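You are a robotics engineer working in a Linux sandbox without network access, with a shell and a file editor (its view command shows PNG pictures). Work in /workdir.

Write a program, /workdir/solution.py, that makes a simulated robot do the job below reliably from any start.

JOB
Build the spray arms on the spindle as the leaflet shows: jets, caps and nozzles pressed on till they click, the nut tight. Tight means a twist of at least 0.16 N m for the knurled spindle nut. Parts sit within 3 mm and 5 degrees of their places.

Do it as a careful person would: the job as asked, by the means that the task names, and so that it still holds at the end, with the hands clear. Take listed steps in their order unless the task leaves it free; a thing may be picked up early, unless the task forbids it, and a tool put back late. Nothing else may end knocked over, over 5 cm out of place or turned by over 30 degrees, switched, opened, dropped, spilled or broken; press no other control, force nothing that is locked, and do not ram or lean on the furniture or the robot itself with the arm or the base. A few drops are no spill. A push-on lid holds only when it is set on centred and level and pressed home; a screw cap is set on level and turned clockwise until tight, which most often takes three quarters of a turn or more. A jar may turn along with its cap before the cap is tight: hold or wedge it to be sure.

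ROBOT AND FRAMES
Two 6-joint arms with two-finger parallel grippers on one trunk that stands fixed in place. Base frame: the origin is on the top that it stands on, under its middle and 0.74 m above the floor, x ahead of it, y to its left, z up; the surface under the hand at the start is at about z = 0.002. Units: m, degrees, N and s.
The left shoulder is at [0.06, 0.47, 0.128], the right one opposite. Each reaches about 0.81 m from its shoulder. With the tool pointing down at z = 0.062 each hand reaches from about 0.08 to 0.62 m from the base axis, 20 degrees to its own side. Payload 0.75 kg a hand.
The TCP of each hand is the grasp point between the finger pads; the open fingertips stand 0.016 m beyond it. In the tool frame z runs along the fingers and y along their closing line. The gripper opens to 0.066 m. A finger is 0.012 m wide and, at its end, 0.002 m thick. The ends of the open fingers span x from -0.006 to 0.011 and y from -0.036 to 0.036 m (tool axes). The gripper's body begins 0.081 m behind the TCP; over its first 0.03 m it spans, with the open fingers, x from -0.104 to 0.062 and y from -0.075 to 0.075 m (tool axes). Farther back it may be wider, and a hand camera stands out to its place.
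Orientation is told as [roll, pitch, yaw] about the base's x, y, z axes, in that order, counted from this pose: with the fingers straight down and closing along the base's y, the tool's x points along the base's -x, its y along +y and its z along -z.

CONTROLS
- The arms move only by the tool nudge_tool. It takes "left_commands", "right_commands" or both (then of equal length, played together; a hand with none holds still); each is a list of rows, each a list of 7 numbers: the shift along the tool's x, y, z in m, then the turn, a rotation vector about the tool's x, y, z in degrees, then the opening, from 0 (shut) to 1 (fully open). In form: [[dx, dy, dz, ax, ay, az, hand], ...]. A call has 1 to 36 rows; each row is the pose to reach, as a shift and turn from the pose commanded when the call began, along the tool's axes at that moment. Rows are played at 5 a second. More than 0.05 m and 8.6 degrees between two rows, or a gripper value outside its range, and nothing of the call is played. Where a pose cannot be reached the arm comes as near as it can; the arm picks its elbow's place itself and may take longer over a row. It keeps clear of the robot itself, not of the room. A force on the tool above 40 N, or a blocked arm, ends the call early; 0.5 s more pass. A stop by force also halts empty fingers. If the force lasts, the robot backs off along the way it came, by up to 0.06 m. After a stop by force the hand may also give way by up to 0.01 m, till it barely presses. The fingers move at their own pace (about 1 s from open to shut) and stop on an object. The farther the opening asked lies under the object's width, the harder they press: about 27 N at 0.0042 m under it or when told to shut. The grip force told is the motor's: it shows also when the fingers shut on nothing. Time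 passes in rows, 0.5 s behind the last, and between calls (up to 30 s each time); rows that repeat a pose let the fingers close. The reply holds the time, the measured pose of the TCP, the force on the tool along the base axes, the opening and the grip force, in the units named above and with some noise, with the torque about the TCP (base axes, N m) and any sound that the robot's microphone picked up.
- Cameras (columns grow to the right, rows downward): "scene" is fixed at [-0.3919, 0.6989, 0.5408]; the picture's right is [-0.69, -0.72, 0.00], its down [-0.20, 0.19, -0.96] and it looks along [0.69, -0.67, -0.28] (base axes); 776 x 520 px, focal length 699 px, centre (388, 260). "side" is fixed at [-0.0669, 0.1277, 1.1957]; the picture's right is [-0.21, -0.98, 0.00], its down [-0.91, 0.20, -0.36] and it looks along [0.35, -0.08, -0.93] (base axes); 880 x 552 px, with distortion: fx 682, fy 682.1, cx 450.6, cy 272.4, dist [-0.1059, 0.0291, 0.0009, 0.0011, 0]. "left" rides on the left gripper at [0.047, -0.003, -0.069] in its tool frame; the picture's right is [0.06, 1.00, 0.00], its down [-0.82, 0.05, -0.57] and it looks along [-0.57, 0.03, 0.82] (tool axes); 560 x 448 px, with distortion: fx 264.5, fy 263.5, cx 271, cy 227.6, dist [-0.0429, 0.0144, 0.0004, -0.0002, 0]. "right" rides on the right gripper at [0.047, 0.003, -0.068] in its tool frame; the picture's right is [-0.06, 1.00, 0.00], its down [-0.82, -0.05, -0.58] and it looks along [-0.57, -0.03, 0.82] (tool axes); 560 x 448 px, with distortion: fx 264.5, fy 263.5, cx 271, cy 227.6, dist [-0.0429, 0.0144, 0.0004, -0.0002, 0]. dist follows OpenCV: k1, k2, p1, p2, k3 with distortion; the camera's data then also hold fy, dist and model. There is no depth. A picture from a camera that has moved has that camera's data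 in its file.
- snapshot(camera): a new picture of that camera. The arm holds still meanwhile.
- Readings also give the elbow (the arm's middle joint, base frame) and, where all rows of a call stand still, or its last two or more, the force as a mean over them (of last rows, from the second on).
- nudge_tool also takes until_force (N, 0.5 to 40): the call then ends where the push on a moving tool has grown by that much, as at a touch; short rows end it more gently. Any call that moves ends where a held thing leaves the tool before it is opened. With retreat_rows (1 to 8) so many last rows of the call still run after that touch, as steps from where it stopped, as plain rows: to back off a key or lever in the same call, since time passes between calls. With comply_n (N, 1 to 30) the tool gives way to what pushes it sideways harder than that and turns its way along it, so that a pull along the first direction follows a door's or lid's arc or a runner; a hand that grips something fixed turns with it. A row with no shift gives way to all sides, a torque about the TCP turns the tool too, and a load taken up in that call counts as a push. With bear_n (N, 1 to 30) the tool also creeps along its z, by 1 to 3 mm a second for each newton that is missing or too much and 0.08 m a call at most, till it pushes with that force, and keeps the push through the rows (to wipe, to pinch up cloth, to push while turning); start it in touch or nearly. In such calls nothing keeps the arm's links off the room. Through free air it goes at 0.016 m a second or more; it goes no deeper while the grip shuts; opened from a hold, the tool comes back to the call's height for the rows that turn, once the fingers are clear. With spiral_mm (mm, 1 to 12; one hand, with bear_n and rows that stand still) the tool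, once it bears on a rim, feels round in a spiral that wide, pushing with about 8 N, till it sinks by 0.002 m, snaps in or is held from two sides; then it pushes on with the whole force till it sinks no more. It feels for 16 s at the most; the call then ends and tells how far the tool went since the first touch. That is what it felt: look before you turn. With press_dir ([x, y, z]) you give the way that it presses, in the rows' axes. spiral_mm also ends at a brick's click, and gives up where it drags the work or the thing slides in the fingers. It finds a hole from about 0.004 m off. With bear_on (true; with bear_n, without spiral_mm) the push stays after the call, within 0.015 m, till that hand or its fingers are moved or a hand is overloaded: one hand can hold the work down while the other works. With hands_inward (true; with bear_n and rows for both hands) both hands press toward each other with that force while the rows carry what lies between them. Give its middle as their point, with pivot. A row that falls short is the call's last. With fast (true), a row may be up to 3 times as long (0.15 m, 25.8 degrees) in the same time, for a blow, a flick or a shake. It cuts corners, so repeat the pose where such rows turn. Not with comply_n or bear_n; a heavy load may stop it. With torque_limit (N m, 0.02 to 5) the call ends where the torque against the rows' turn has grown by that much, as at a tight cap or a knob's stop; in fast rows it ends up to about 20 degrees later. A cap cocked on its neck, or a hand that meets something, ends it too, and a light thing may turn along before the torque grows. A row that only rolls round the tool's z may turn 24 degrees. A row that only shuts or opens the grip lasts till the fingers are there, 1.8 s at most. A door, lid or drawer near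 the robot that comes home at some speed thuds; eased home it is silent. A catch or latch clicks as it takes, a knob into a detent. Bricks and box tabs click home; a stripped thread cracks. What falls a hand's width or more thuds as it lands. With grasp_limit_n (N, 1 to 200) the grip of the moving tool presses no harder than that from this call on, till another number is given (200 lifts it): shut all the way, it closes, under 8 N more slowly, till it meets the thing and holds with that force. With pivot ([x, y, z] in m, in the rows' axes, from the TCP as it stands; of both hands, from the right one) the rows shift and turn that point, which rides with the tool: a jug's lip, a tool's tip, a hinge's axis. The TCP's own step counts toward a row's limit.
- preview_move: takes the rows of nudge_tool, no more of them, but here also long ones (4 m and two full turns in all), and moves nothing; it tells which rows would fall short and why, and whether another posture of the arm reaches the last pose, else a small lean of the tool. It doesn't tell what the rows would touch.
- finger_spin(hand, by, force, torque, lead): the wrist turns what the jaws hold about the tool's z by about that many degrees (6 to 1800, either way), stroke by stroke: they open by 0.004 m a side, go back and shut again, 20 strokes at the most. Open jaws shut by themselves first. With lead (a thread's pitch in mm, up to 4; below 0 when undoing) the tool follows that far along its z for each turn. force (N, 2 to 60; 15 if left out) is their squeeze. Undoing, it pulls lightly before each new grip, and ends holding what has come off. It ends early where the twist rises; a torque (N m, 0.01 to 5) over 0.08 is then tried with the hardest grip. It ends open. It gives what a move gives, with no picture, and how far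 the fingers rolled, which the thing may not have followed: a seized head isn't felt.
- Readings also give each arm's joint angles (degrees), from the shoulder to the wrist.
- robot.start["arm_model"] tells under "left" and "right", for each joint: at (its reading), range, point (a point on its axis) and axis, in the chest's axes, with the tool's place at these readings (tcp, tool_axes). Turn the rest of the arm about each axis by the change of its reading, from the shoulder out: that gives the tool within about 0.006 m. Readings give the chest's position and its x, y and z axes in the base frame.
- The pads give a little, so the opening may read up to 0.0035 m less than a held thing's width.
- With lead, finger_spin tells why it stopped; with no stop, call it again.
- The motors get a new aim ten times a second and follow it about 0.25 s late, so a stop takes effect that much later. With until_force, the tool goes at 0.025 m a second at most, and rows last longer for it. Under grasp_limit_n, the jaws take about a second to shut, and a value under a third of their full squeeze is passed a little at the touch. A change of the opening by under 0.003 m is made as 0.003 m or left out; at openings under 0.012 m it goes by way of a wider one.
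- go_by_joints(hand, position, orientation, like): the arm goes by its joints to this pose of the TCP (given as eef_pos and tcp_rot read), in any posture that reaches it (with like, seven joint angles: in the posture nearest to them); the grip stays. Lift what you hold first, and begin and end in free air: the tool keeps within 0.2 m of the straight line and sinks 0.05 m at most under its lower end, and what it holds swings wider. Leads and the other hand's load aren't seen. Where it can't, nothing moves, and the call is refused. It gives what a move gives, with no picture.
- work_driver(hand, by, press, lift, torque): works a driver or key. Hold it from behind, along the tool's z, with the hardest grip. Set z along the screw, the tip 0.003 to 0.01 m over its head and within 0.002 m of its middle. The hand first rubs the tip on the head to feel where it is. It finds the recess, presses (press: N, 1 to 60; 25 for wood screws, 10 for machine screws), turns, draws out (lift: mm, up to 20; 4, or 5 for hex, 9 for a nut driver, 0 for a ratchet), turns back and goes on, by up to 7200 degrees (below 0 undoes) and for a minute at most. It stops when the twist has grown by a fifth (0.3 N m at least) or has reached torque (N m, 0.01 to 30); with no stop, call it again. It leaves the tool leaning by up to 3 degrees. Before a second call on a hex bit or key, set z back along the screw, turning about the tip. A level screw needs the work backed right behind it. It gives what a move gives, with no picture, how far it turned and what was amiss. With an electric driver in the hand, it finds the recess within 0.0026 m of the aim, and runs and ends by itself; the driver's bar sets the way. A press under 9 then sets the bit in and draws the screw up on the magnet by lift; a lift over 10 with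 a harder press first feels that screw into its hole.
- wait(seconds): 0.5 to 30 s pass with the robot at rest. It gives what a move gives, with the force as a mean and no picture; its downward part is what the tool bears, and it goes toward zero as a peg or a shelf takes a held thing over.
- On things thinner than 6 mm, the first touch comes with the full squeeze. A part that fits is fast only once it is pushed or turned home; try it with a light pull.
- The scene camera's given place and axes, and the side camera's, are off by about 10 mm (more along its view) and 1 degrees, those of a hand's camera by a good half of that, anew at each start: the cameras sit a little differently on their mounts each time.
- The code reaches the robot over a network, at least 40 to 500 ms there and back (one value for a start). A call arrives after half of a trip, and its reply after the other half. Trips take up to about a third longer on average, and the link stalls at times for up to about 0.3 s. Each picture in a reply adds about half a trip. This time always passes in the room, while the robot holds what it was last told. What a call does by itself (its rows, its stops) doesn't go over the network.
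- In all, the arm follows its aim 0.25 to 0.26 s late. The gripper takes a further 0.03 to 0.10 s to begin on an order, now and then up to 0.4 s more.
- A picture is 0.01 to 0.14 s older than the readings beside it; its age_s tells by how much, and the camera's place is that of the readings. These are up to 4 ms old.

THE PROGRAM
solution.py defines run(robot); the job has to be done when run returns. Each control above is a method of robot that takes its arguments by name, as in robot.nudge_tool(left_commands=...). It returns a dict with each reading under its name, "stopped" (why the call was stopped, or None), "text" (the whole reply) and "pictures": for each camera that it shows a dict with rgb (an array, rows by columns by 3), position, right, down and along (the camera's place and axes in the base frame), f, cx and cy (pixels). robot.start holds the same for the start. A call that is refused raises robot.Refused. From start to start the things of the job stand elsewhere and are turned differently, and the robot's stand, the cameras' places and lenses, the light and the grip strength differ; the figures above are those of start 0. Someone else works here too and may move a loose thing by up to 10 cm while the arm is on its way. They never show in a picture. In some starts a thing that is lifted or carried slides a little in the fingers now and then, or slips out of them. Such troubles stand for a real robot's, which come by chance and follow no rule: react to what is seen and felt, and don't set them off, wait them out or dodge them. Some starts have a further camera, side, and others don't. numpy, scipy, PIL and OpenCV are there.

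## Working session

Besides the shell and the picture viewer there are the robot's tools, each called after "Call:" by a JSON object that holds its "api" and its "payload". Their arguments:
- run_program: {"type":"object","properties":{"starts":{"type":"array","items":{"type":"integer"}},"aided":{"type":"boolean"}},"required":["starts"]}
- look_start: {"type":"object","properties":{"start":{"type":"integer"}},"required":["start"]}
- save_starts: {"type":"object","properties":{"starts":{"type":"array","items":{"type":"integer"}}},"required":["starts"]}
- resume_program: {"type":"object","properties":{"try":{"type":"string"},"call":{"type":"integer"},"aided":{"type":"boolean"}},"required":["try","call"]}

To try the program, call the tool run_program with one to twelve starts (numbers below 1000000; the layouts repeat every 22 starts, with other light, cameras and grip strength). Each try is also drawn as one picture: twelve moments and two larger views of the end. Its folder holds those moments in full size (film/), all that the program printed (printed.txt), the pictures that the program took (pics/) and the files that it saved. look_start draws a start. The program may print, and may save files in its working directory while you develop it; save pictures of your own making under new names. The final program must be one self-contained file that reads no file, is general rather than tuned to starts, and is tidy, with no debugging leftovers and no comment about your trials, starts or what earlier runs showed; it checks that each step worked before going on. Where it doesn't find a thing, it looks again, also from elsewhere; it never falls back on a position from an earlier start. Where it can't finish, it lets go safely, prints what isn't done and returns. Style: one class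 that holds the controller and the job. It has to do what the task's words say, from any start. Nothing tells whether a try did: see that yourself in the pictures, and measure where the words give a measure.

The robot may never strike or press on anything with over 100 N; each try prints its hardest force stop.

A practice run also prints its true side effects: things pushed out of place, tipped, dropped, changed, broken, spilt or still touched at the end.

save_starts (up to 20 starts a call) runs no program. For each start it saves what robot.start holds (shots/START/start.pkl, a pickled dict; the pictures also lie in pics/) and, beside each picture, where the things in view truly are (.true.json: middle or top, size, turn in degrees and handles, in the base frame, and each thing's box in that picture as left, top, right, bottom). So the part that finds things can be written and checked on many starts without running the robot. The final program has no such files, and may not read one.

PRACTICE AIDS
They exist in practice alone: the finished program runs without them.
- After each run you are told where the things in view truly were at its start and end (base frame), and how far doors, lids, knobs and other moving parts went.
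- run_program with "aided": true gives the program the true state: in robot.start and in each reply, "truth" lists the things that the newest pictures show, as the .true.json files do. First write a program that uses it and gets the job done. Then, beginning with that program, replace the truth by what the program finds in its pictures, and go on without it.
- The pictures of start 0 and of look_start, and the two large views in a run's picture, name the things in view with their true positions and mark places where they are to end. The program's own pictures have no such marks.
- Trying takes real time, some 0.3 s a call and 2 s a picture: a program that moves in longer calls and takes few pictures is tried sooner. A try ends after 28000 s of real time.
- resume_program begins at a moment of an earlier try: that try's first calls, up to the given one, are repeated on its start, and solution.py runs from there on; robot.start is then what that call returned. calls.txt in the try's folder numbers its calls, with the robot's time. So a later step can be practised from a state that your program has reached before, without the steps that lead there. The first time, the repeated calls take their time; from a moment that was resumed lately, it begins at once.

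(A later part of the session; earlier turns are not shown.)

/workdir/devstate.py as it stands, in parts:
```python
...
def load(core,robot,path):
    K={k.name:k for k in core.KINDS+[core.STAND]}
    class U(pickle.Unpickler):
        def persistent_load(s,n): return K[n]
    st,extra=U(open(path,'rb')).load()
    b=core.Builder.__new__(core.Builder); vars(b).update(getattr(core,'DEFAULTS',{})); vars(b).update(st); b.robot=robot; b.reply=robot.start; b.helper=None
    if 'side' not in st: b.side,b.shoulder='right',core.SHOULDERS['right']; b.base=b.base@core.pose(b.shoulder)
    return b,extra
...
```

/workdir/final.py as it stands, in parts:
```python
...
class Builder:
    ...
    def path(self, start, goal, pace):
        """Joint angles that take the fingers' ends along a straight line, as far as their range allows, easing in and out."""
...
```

```bash
cd /workdir; ls runs | tail -15; d=$(ls -d runs/*042* | head -1); echo $d; ls $d | head -30; for x in $(ls -d runs/*042*| head -2); do find $x -maxdepth 2 | head -30; done
```

```text
041_start109
041_start110
041_start111
042_start112
042_start113
042_start114
042_start115
042_start116
042_start117
042_start118
042_start119
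042_start120
042_start121
042_start122
042_start123
runs/042_start112
calls.txt
film
film.png
pics
printed.txt
solution.py
runs/042_start112
runs/042_start112/film
runs/042_start112/film/01_47s.png
runs/042_start112/film/10_1295s.png
runs/042_start112/film/05_388s.png
runs/042_start112/film/06_531s.png
runs/042_start112/film/00_0s.png
runs/042_start112/film/09_1105s.png
runs/042_start112/film/07_728s.png
runs/042_start112/film/03_155s.png
runs/042_start112/film/11_1537s.png
runs/042_start112/film/08_899s.png
runs/042_start112/film/02_84s.png
runs/042_start112/film/04_248s.png
runs/042_start112/calls.txt
runs/042_start112/solution.py
runs/042_start112/printed.txt
runs/042_start112/pics
runs/042_start112/pics/213_right.png
runs/042_start112/pics/221_right.png
runs/042_start112/pics/1044_right.json
runs/042_start112/pics/573_right.png
runs/042_start112/pics/522_right.json
runs/042_start112/pics/139_right.png
runs/042_start112/pics/727_right.png
runs/042_start112/pics/724_right.json
runs/042_start112/pics/093_right.json
runs/042_start112/pics/373_right.json
runs/042_start112/pics/078_right.png
runs/042_start112/pics/536_right.png
runs/042_start113
runs/042_start113/film
runs/042_start113/film/06_691s.png
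runs/042_start113/film/04_305s.png
runs/042_start113/film/03_198s.png
runs/042_start113/film/07_856s.png
runs/042_start113/film/05_477s.png
runs/042_start113/film/00_0s.png
runs/042_start113/film/01_48s.png
runs/042_start113/film/10_1708s.png
runs/042_start113/film/08_1063s.png
runs/042_start113/film/02_97s.png
runs/042_start113/film/11_1996s.png
runs/042_start113/film/09_1379s.png
runs/042_start113/calls.txt
runs/042_start113/solution.py
runs/042_start113/printed.txt
runs/042_start113/pics
runs/042_start113/pics/221_right.png
runs/042_start113/pics/909_right.json
runs/042_start113/pics/1044_right.json
runs/042_start113/pics/090_right.png
runs/042_start113/pics/573_right.png
runs/042_start113/pics/714_right.json
runs/042_start113/pics/422_right.png
runs/042_start113/pics/522_right.json
runs/042_start113/pics/139_right.png
runs/042_start113/pics/936_right.json
runs/042_start113/pics/939_right.png
runs/042_start113/pics/741_right.png
```

```bash
cd /workdir; grep -n "def " solution.py | sed -n 1,200p
```

```text
27:def turn(vector):
32:def turn_vector(rotation):
36:def pose(position=(0, 0, 0), rotation=None):
45:def carry(frame, points):
50:def inverse(frame):
54:def lifted(frame, height):
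58:def heading(frame):
63:def wrapped(angle, period=2 * np.pi):
67:def flat_distance(a, b):
84:def chain(joints):
95:def joint_angles(tool):
107:def own_weight(joints):
118:def point_slopes(joints, point):
124:def hand_pose(tips, yaw=0.0, lean=0.0):
132:def project(view, points):
145:def sample(image, pixels):
150:def cone(z0, z1, r0, r1=None, x=0.0, y=0.0, rims=(True, True)):
156:def circle(z, r, x=0.0, y=0.0):
161:def box(z0, z1, half_x, half_y, x=0.0, y=0.0, rims=(True, True)):
166:def hidden(shape, points, eye, margin=-0.15 * MM):
193:def outline(shape, eye, step):
197:    def line(start, end):
234:def surface(shape, step):
236:    def spread(low, high):
253:def uncovered(view, points, pixels, covers):
262:def edge_points(view, shape, place, covers=()):
275:def find_edges(view, pixels, normals, reach):
291:def edge_scores(view, pixels, reach):
298:def slide_shape(views, shape, place, span, covers=()):
310:def swing_shape(view, shape, place, span, covers):
323:def fit_shape(views, shape, place, doubt, reaches, covers=(), pivot=None):
333:    def placed(change):
360:def blot(mask, view, solid, place):
366:def finger_mask(view, mount):
378:def rays_through(view, pixels):
384:def matched_rays(views):
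408:def ray_gaps(cameras, first, second, a, b):
417:def meeting_points(cameras, first, second, a, b):
429:def small_part(name, count, colour, grip, *shape):
435:def spray_arm(name, yaw, sag, bar, hub, top, stubs):
448:def tapered(radius, shoulder, top, top_radius, foot=0.0):
472:def thing(kind, place, shape=None, step=4 * MM):
477:def cloud(things):
481:def shifted(shape, y, z):
485:def fitted_shape(kind, fittings):
491:def pressed(arm, y):
497:def middle(part):
501:def tilt(place):
505:def on_its_side(place):
516:def doubts(x, y, z, tilt=0.01, yaw=0.01):
521:def bench_picture(views, covers):
539:def saturations(lab):
544:def likeness(lab, colour):
554:def peaks(score, count, least):
560:def spots_by_colour(picture, kind):
570:def spots_by_outline(picture, kind, lie):
588:def colour_share(views, kind, place, covers=()):
603:def crispness(views, kind, place, covers):
610:def nearest_views(views, point, count=6):
620:def locate(views, kind, place, span, covers):
631:def likeliest(views, kind, guesses, span, covers):
633:    def worth(result):
639:def lying(kind, yaw):
645:def ways_to_lie(kind, spot):
651:def sightings(views, picture, kind, covers, fallen=False):
675:def leaflet(points, eye):
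697:def clutter(picture, known):
705:def plain_cells(picture, centre):
714:def block_gap(points, low, high):
720:def hand_gap(points, tool, opening):
732:def forearm_gap(points, base, joints):
758:def seat_height(count):
763:def crosswise(kind, place):
768:def centred_in_fingers(kind, place):
779:    def __init__(self, robot, side):
797:    def note(self, reply):
806:    def reading(self, name):
809:    def true_pose(self, joints):
812:    def joints_for(self, tool):
816:    def reaches(self, tool):
821:    def tool(self):
825:    def tips(self):
828:    def friction_band(self, joints):
836:    def rows(self, aims):
842:    def play(self, aims):
861:    def grips(self):
864:    def relax(self):
875:    def path(self, start, goal, pace):
889:    def move(self, *goals, pace=30 * MM):
903:    def settle(self, goal, sideways=2 * MM, upright=2.5 * MM):
920:    def slopes(self, point):
924:    def miss(self, point, goal):
929:    def slacken(self):
935:    def trim(self, point, goal, within):
949:    def sink(self, depth):
957:    def wiggle(self, angle):
961:    def bear(self, line, force):
969:    def roll(self, angle, step, **limits):
978:    def set_fingers(self, opening):
984:    def look(self):
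998:    def placed(self, view):
1003:    def from_hand(self, view):
1007:    def tour(self, stops, turned=0.0):
1019:    def calibrate(self, views):
1026:        def cameras(state):
1043:    def get_bearings(self):
1066:    def find_all(self):
1074:    def missing(self, kind):
1079:    def take_stock(self, views, kinds, fallen=False):
1094:    def search(self, kind):
1103:    def obstacles(self, *without):
1107:    def room(self, points, tool, opening):
1114:    def pulled_in(self, tool):
1120:    def at_level(self, tool, level):
1123:    def travel(self, goal):
1143:    def clear_of_robot(self, way):
1153:    def best_choice(self, choices, width, spare, *without):
1176:    def grip_pose(self, part, yaw, lean):
1185:    def plan_grip(self, part):
1201:        def cost(yaw, lean):
1216:    def forget(self, part):
1219:    def pick(self, part, plan):
1252:    def check_grip(self, view):
1257:        def fit(angle, slide, across=0):
1272:    def sits_straight(self):
1277:    def expect_straight(self, view):
1282:    def holding_at(self, place):
1286:    def let_go(self, spare):
1292:    def ways_to_set_down(self):
1316:    def can_stand_up(self, part):
1320:    def set_down(self):
1346:    def tip_upright(self, arm):
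1360:    def fetch(self, kind):
1378:    def relocate(self, part):
1385:    def call_helper(self, part):
1402:    def make_room(self):
1414:    def on_spindle(self, height, yaw=0.0):
1417:    def mounted(self, kind):
1420:    def slide_down(self, height, yaw):
1434:    def thread(self, kind):
1466:    def track(self, arm, view, load=None):
1477:    def skew(self, arm):
1481:    def fit_out(self, arm, fittings):
1484:    def lower(self, goal, point, depth):
1498:    def work_in(self, point, level):
1504:    def bear_till_click(self, line, most, travel, steering=0.0):
1517:    def over_stub(self, arm, y, quarter, top=None):
1522:    def way_to_press(self, arm, y, tool_for, width, spare):
1531:    def seen_on_stub(self, arm, y):
1538:    def set_on_stub(self, arm, y):
1559:    def press(self, arm_kind, y):
1581:    def check_fittings(self, kind):
1591:    def find_fitting(self, arm, y):
1605:    def press_on_top(self, arm, y, force):
1609:        def tool_for(place):
1622:    def align(self, kind, within=1.8 * DEG):
1626:        def astride(side, quarter, turned):
1656:    def set_nut(self):
1670:    def grip_nut(self):
1687:    def twist_tight(self):
1699:    def take_nut_off(self):
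1708:    def screw_nut(self):
1730:    def steps(self):
1741:    def back_off(self):
1753:    def attempt(self, step, tries=8):
1767:    def withdraw(self):
1773:    def build(self):
1783:def run(robot):
```

```bash
cd /workdir; sed -n 1575,1784p solution.py; cat runs/042_start112/pics/1044_right.json; tail -40 runs/042_start112/calls.txt | cut -c1-220
```

```text
            if self.clicks > clicks:
                return
        for force in (26, 26, 30, 30, 34):
            if self.press_on_top(arm, y, force):
                return

    def check_fittings(self, kind):
        """While a click is owed, go over an arm's stubs again, the bare ones first."""
        arm, wanted = self.mounted(kind), sum(len(item.kind.stubs or ()) for item in self.stack) - len(self.faults)
        for y in sorted(kind.stubs, key=lambda y: y in arm.fittings):
            if y not in arm.fittings:
                self.press(kind, y)
            elif self.clicks < wanted:
                self.press_on_top(arm, y, 30)
        self.faults += [f"press a part on the {kind.name} till it clicks"] * (wanted - self.clicks)

    def find_fitting(self, arm, y):
        """The place of the part that has been left on a stub, where it may sit high and cocked."""
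        kind, view = arm.fittings[y], self.look()
        foot = self.track(arm, view) @ pose([0, y, arm.kind.bar.z1 + 3 * MM])
        leans = 11 * DEG * np.array([[0, 0, 0], [1, 0, 0], [-1, 0, 0], [0, 1, 0], [0, -1, 0]])
        starts = [foot @ pose(rotation=turn(lean)) for lean in leans]
        place, share = max((fit_shape([view], kind.shape, start, doubts(0.5, 0.5, 2.5, tilt=3), (5, 3, 2, 1.5)) for start in starts),
                           key=lambda result: result[1] - 0.2 * tilt(result[0]))
        if share < 0.3 or colour_share([view], kind, place) < 0.2:
            self.fit_out(arm, {other: part for other, part in arm.fittings.items() if other != y})
            self.lost_at = place[:3, 3]
            raise Trouble(f"the {kind.name} has come off its stub")
        return place

    def press_on_top(self, arm, y, force):
        """Press a part on its stub home with the shut fingers and up to that force, steering it upright; True if it clicked."""
        kind, self.opening = arm.fittings[y], 0

        def tool_for(place):
            return place @ hand_pose((kind.height - 4 * MM) * UP)

        quarter = self.way_to_press(arm, y, tool_for, 0, 0)
        self.travel(tool_for(self.over_stub(arm, y, quarter) @ pose([12 * MM, 0, 18 * MM])))
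        place, clicks = self.find_fitting(arm, y), self.clicks
        top = [*carry(place, kind.height / 2 * UP)[:2], carry(place, kind.height * UP)[2]]
        if self.lower(self.over_stub(arm, y, quarter, top) @ hand_pose(0 * UP), TIPS, abs(y) * arm.kind.sag) and self.clicks == clicks:
            upright = (carry(arm.place, [0, y, 0]) - carry(place, kind.height * UP)) * [1, 1, 0]
            self.bear_till_click(pose(upright) @ self.tool, force, 7 * MM, steering=1 / 12)
        self.move(lifted(self.tool, 25 * MM), pace=12 * MM)
        return self.clicks > clicks

    def align(self, kind, within=1.8 * DEG):
        """Turn an arm to the leaflet's direction, with the fingers astride it."""
        arm, width = self.mounted(kind), 2 * kind.bar.a

        def astride(side, quarter, turned):
            place = arm.place @ pose(rotation=turn(-turned * UP))
            return hand_pose(carry(place, [0, side * 0.68 * kind.bar.b, 0.4 * kind.bar.z1]), heading(place) + quarter)

        for _ in range(5):
            self.opening = FULL_OPENING
            self.travel(hand_pose(carry(self.stand.place, [-0.02, 0, SPINDLE_TOP + 50 * MM])))
            self.track(arm, self.look())
            error = self.skew(arm)
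            if abs(error) < within:
                return
            error = np.clip(error, -30 * DEG, 30 * DEG)
            ways = [(side, quarter) for side in (-1, 1) for quarter in (-np.pi / 2, np.pi / 2)
                    if self.reaches(astride(side, quarter, error))]
            best = self.best_choice([(0, astride(*way, 0), way) for way in ways], width, 14 * MM, arm)
            if not best:
                break
            _, tool, way = best
            self.opening = width + 14 * MM
            self.travel(lifted(tool, 40 * MM))
            self.settle(tool)
            self.set_fingers(width + 1.5 * MM)
            self.move(*[astride(*way, turned) for turned in np.linspace(0, error, int(abs(error) / (8 * DEG)) + 2)[1:]], pace=4 * MM)
            self.slacken()
            self.trim(TIPS, carry(astride(*way, error), TIPS), 1 * MM)
            self.set_fingers(width + 14 * MM)
            arm.place = arm.place @ pose(rotation=turn(-error * UP))
            self.move(lifted(self.tool, 40 * MM), pace=12 * MM)
        raise Trouble(f"the {kind.name} is not in line")

    def set_nut(self):
        """Set the nut level on the thread and start it."""
        self.fetch(NUT)
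        self.travel(self.holding_at(self.on_spindle(SPINDLE_TOP + 15 * MM)))
        self.expect_straight(self.look())
        foot = self.held.place[:3, 3]
        held_up = self.lower(self.holding_at(self.on_spindle(SPINDLE_TOP)), foot, 3 * MM)
        self.work_in(foot, SPINDLE_TOP - 3 * MM)
        if not held_up or carry(self.tool, foot)[2] > SPINDLE_TOP - 2.5 * MM:
            raise Trouble("the spindle nut does not go onto the thread")
        self.roll(165 * DEG, 15 * DEG, torque_limit=0.22)
        self.relax()
        self.stack.append(self.let_go(12 * MM))

    def grip_nut(self):
        """Wind the wrist back and take the nut on the spindle anew; returns its height."""
        nut = self.stack[-1]
        self.opening = 2 * NUT.radius + 12 * MM
        if flat_distance(self.tips, middle(nut)) > 10 * MM:
            self.travel(lifted(self.grip_pose(nut, 0.0, 0.0), 30 * MM))
        for angle in (-150, -90, -150):
            self.roll(angle * DEG, 22 * DEG)
            place, share = fit_shape([self.look()], NUT.shape, self.on_spindle(nut.place[2, 3]), doubts(1, 1, 2), (6, 4, 2, 1.5))
            if share > 0.4:
                nut.place = place
                self.settle(self.grip_pose(nut, heading(self.tool), 0.0), 1 * MM, 2 * MM)
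                self.set_fingers(0)
                return place[2, 3]
        self.lost_at = middle(self.stack.pop())
        raise Trouble("the spindle nut is not to be seen on the spindle")

    def twist_tight(self):
        """Twist on in small steps; True if the nut gets hard to turn, or takes a firm twist while the fingers slip round it."""
        self.relax()
        firm = 0
        while self.aim[5] < 168 * DEG:
            self.roll(self.aim[5] + 1.5 * DEG, 5 * DEG)
            twist = self.reading("torque")[2]
            firm = firm + 1 if twist > 0.26 else 0
            if twist > 0.44 or firm == 20:
                return True
        return False

    def take_nut_off(self):
        self.note(self.robot.finger_spin(hand=self.side, by=-720, force=25, lead=-1.25))
        self.opening = 0
        self.relax()
        self.set_fingers(0)
        nut = self.stack.pop()
        nut.place = nut.gripped = centred_in_fingers(NUT, inverse(self.tool) @ nut.place)
        self.held = nut

    def screw_nut(self):
        """Turn the nut on, stroke by stroke, till it stands on the shaft's shoulder and takes the twist."""
        if self.missing(NUT) or self.stack[-1].kind is not NUT:
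            self.set_nut()
        heights = []
        for _ in range(16):
            heights.append(self.grip_nut())
            low = heights[-1] < max(SHAFT_TOP + 3 * MM, heights[0] - 4 * MM)
            if not low and len(heights) > 3 and heights[-4] - heights[-1] < 1 * MM:
                self.take_nut_off()
                raise Trouble("the spindle nut does not run down the thread")
            free = self.roll(150 * DEG, (9 if low else 20) * DEG, torque_limit=0.18) and self.reading("torque")[2] < 0.2
            tight = low and not free and self.twist_tight()
            self.relax()
            self.set_fingers(2 * NUT.radius + 12 * MM)
            if tight:
                self.move(lifted(self.tool, 45 * MM), pace=15 * MM)
                return
        raise Trouble("the spindle nut does not get tight")

    # ------------------------------------------------------------ the job

    def steps(self):
        """The leaflet's steps, each with its name."""
        steps = [("find the stand and the parts", self.find_all), ("make room for the arms", self.make_room)]
        for kind in STACK:
            steps.append((f"put a {kind.name} on the spindle", partial(self.thread, kind)))
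            if kind.stubs:
                steps += [(f"press a {part.name} onto the {kind.name}", partial(self.press, kind, y)) for y, part in kind.fittings.items()]
                steps.append((f"check the parts on the {kind.name}", partial(self.check_fittings, kind)))
        steps.append(("screw the nut tight", self.screw_nut))
        return steps + [(f"line up the {kind.name}", partial(self.align, kind)) for kind in (WASH_ARM, RINSE_ARM)]

    def back_off(self):
        """Get the hand up and empty."""
        self.relax()
        if self.held and not self.grips():
            self.lost_at, self.held = self.tips, None
        if not self.held:
            self.set_fingers(min(self.width + 10 * MM, FULL_OPENING))
        by_spindle = self.stand is not None and flat_distance(self.tips, self.stand.place[:3, 3]) < 30 * MM
        self.move(self.at_level(self.tool, max(self.tips[2] + 30 * MM, by_spindle * (SPINDLE_TOP + 45 * MM))), pace=12 * MM)
        if self.held:
            self.set_down()

    def attempt(self, step, tries=8):
        """Do a step, backing off and trying again after a trouble; True if it worked."""
        for tried in range(tries):
            try:
                if tried:
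                    self.back_off()
                step()
                return True
            except (Trouble, self.robot.Refused, ValueError, cv2.error) as trouble:
                print(f"Trouble: {trouble}")
                if isinstance(trouble, Hopeless):
                    break
        return False

    def withdraw(self):
        if self.held:
            self.back_off()
        if self.stand:
            self.travel(hand_pose(self.shoulder + [0.22, 0, 0.13]))

    def build(self):
        self.relax()
        steps = self.steps()
        while steps and self.attempt(steps[0][1]):
            steps.pop(0)
        self.attempt(self.withdraw, 3)
        left = self.faults + [name for name, _ in steps]
        print("Not done: " + "; ".join(left) if left else "The spray arms are built.")


def run(robot):
    Builder(robot, "right").build()
{"position": [0.3887, -0.224, 0.2493], "right": [0.1239, -0.9923, -0.0023], "down": [-0.8147, -0.1031, 0.5706], "along": [-0.5664, -0.0688, -0.8212], "f": 264.5, "cx": 271.0, "cy": 227.6, "fy": 263.5, "dist": [-0.0429, 0.0144, 0.0004, -0.0002, 0], "model": "radial", "age_s": 0.049}977 1470.4 s go_by_joints
978 1471.6 s nudge_tool
979 1475.2 s nudge_tool
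980 1476.6 s wait
981 1476.9 s snapshot
982 1478.2 s nudge_tool
983 1479.2 s nudge_tool
984 1481.3 s nudge_tool
985 1483.6 s nudge_tool
986 1485.7 s nudge_tool
987 1487.2 s nudge_tool
988 1494.8 s nudge_tool
989 1495.8 s go_by_joints
990 1497.0 s nudge_tool
991 1500.5 s nudge_tool
992 1501.9 s wait
993 1502.2 s snapshot
994 1503.5 s nudge_tool
995 1504.9 s nudge_tool
996 1511.3 s nudge_tool
997 1512.3 s go_by_joints
998 1513.3 s nudge_tool
999 1514.3 s nudge_tool
1000 1515.3 s nudge_tool
1001 1516.3 s nudge_tool
1002 1517.3 s nudge_tool
1003 1518.3 s nudge_tool
1004 1519.3 s nudge_tool
1005 1520.3 s nudge_tool
1006 1521.3 s nudge_tool
1007 1522.3 s go_by_joints
1008 1523.5 s nudge_tool
1009 1525.0 s nudge_tool
1010 1528.4 s nudge_tool
1011 1529.6 s wait
1012 1529.9 s snapshot
1013 1531.3 s nudge_tool
1014 1532.6 s wait
1015 1533.0 s snapshot
1016 1536.6 s nudge_tool
```

```bash
cd /workdir; cat > tmp/near.py <<'E'
import glob, json, cv2, numpy as np, os
tiles=[]
for s in range(112,124):
    d=f'runs/042_start{s}/pics'
    fs=sorted(glob.glob(d+'/*_right.json'), key=lambda p:int(os.path.basename(p).split('_')[0]))
    for f in reversed(fs):
        j=json.load(open(f))
        P=np.array([0.242,-0.23,0.14])-np.array(j['position'])
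        z=P@np.array(j['along'])
        if z<=0: continue
        u=j['cx']+j['f']*(P@np.array(j['right']))/z; v=j['cy']+j['f']*(P@np.array(j['down']))/z
        if 60<u<500 and 40<v<300:
            break
    im=cv2.imread(f.replace('.json','.png'))
    print(s,os.path.basename(f),'of',os.path.basename(fs[-1]),int(u),int(v))
    im=cv2.resize(im,None,fx=.85,fy=.85)
    cv2.putText(im,f'{s} {os.path.basename(f)[:4]}',(3,18),0,.6,(0,255,255),2)
    tiles.append(im)
cv2.imwrite('tmp/o3.png',np.vstack([np.hstack(tiles[i:i+4]) for i in (0,4,8)]))
E
python3 tmp/near.py
```

```text
112 905_right.json of 1079_right.json 375 134
113 1173_right.json of 1332_right.json 248 222
114 977_right.json of 1121_right.json 407 178
115 1125_right.json of 1309_right.json 392 87
116 1028_right.json of 1056_right.json 260 296
117 960_right.json of 1135_right.json 383 96
118 838_right.json of 1012_right.json 421 185
119 971_right.json of 1053_right.json 270 297
120 895_right.json of 1112_right.json 396 196
121 874_right.json of 1050_right.json 387 123
122 1005_right.json of 1154_right.json 377 126
123 966_right.json of 1006_right.json 257 298
```

```bash
cd /workdir; cat > tmp/near2.py <<'E'
import glob, json, cv2, numpy as np, os
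tiles=[]
for s in range(112,124):
    f=sorted(glob.glob(f'runs/042_start{s}/film/11_*.png'))[0]
    im=cv2.imread(f)
    js=sorted(glob.glob(f'runs/042_start{s}/pics/*_scene.json'))
    j=json.load(open(js[0]))
    ref=cv2.imread(js[0].replace('.json','.png'))
    P=np.array([0.342,-0.23,0.11])-np.array(j['position'])
    z=P@np.array(j['along'])
    u=j['cx']+j['f']*(P@np.array(j['right']))/z; v=j['cy']+j['f']*(P@np.array(j['down']))/z
    k=im.shape[1]/ref.shape[1]
    r=j['f']*0.17/z*k
    print(s,im.shape,ref.shape,u,v,r)
    M=np.array([[240/r,0,240-u*k*240/r],[0,240/r,190-v*k*240/r]])
    t=cv2.warpAffine(im,M,(480,380),flags=cv2.INTER_CUBIC)
    cv2.putText(t,str(s),(3,18),0,.6,(0,255,255),2)
    tiles.append(t)
cv2.imwrite('tmp/o3.png',np.vstack([np.hstack(tiles[i:i+4]) for i in (0,4,8)]))
E
python3 tmp/near2.py
```

```text
112 (400, 640, 3) (520, 776, 3) 404.761340853958 231.1613924476503 99.72305792409902
113 (400, 640, 3) (520, 776, 3) 464.98528912650124 232.64721108375124 110.31635947278802
114 (400, 640, 3) (520, 776, 3) 443.0907094270967 294.0434286981551 70.50115160402392
115 (400, 640, 3) (520, 776, 3) 382.15661617989235 284.4391998981835 107.72525281466702
116 (400, 640, 3) (520, 776, 3) 378.80056645633306 238.082575332114 107.93361449148965
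117 (400, 640, 3) (520, 776, 3) 386.02385841959165 296.30628550454077 78.89294040599037
118 (400, 640, 3) (520, 776, 3) 407.1961877205029 273.4193411964733 82.17424415184698
119 (400, 640, 3) (520, 776, 3) 351.7518755391811 244.03619946279872 110.31503084241974
120 (400, 640, 3) (520, 776, 3) 508.5020300698982 297.49249476742835 83.40308625664753
121 (400, 640, 3) (520, 776, 3) 469.51889621787734 297.4331321975427 75.34761097323029
122 (400, 640, 3) (520, 776, 3) 413.15016914208627 288.4762352655568 79.62610203181393
123 (400, 640, 3) (520, 776, 3) 470.28818308174573 306.03521163379776 74.57748069991537
```

View /workdir/tmp/o3.png

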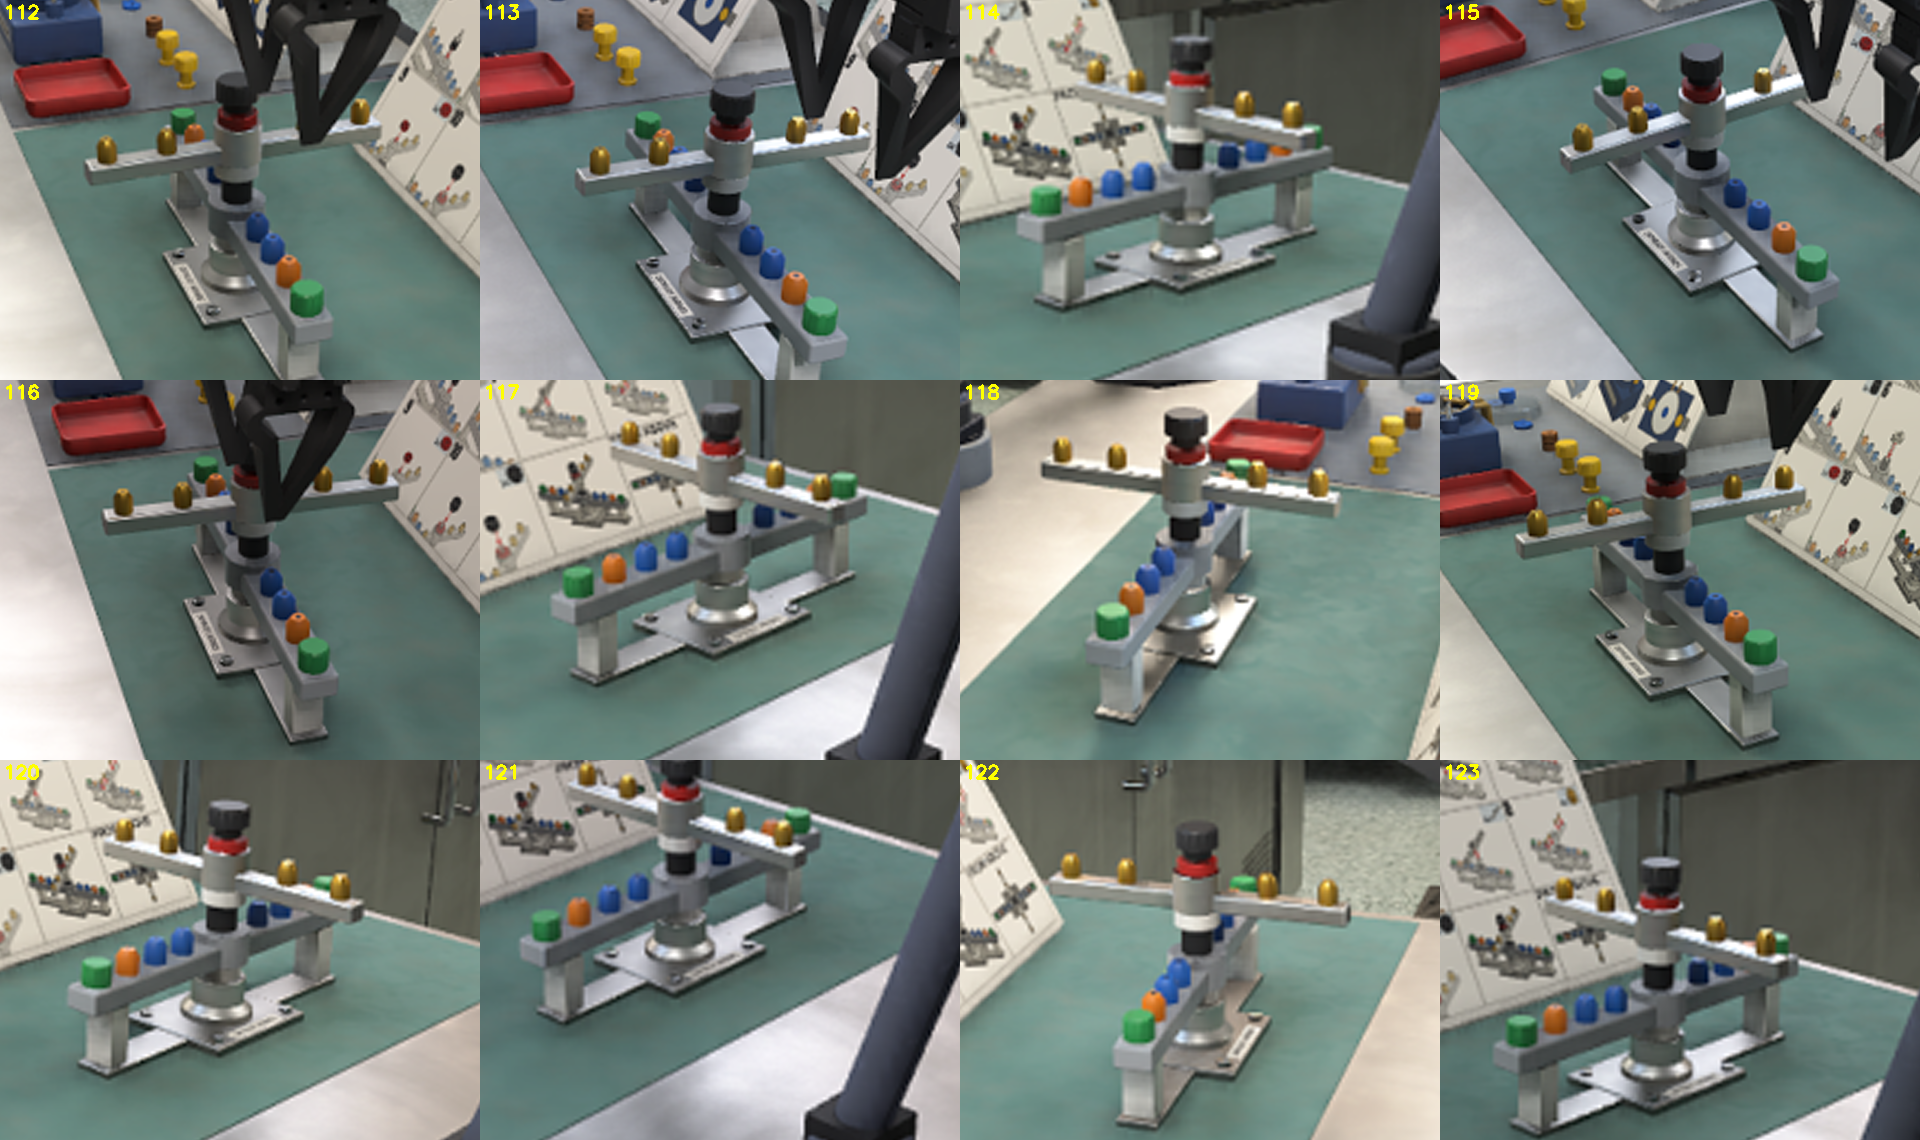

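```bash
cd /workdir; grep -n "SHAFT_TOP\s*[,=]\|SPINDLE_TOP\s*[,=]\|^NUT" solution.py | head; echo ---; for s in $(seq 112 123); do cmp -s runs/042_start$s/solution.py solution.py && echo -n "$s same: "; tr '\n' '|' < runs/042_start$s/printed.txt; echo; done; echo ---; grep -n "open(\|imwrite\|imread\|pickle\|truth\|np.load\|np.save" solution.py; grep -n "^class \|^import\|^from" solution.py; python3 -m pyflakes solution.py 2>&1 | head
```

```text
459:NUT = small_part("spindle nut", 1, "black", 8, cone(0, 7, 10.5), *tapered(15.6, 19.9, 22.1, 14.1, foot=7))
469:COLLAR_TOP, SHAFT_TOP, SPINDLE_TOP = 40 * MM, 154 * MM, 166 * MM
---
112 same: Trouble: the rinse nozzle has shifted in the fingers|The spray arms are built.|
113 same: Trouble: the flushing cap has shifted in the fingers|Trouble: the flushing cap has shifted in the fingers|Trouble: the rinse nozzle has shifted in the fingers|The spray arms are built.|
114 same: Trouble: the drive jet is no longer where it was|Trouble: the hand does not get to its place|The spray arms are built.|
115 same: Trouble: the flushing cap is no longer where it was|Trouble: the drive jet has shifted in the fingers|The spray arms are built.|
116 same: Trouble: the rinse nozzle has shifted in the fingers|The spray arms are built.|
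117 same: Trouble: the rinse nozzle has shifted in the fingers|The spray arms are built.|
118 same: The spray arms are built.|
119 same: The spray arms are built.|
120 same: The spray arms are built.|
121 same: The spray arms are built.|
122 same: Trouble: the wash jet is no longer where it was|Trouble: the rinse nozzle has shifted in the fingers|The spray arms are built.|
123 same: The spray arms are built.|
---
2:import heapq
3:from functools import partial
4:from itertools import combinations
5:from types import SimpleNamespace
7:import cv2
8:import numpy as np
9:from scipy.ndimage import maximum_filter
10:from scipy.spatial import cKDTree
11:from scipy.spatial.transform import Rotation
17:class Trouble(Exception):
21:class Hopeless(Trouble):
776:class Builder:
python3.13: No module named pyflakes
```

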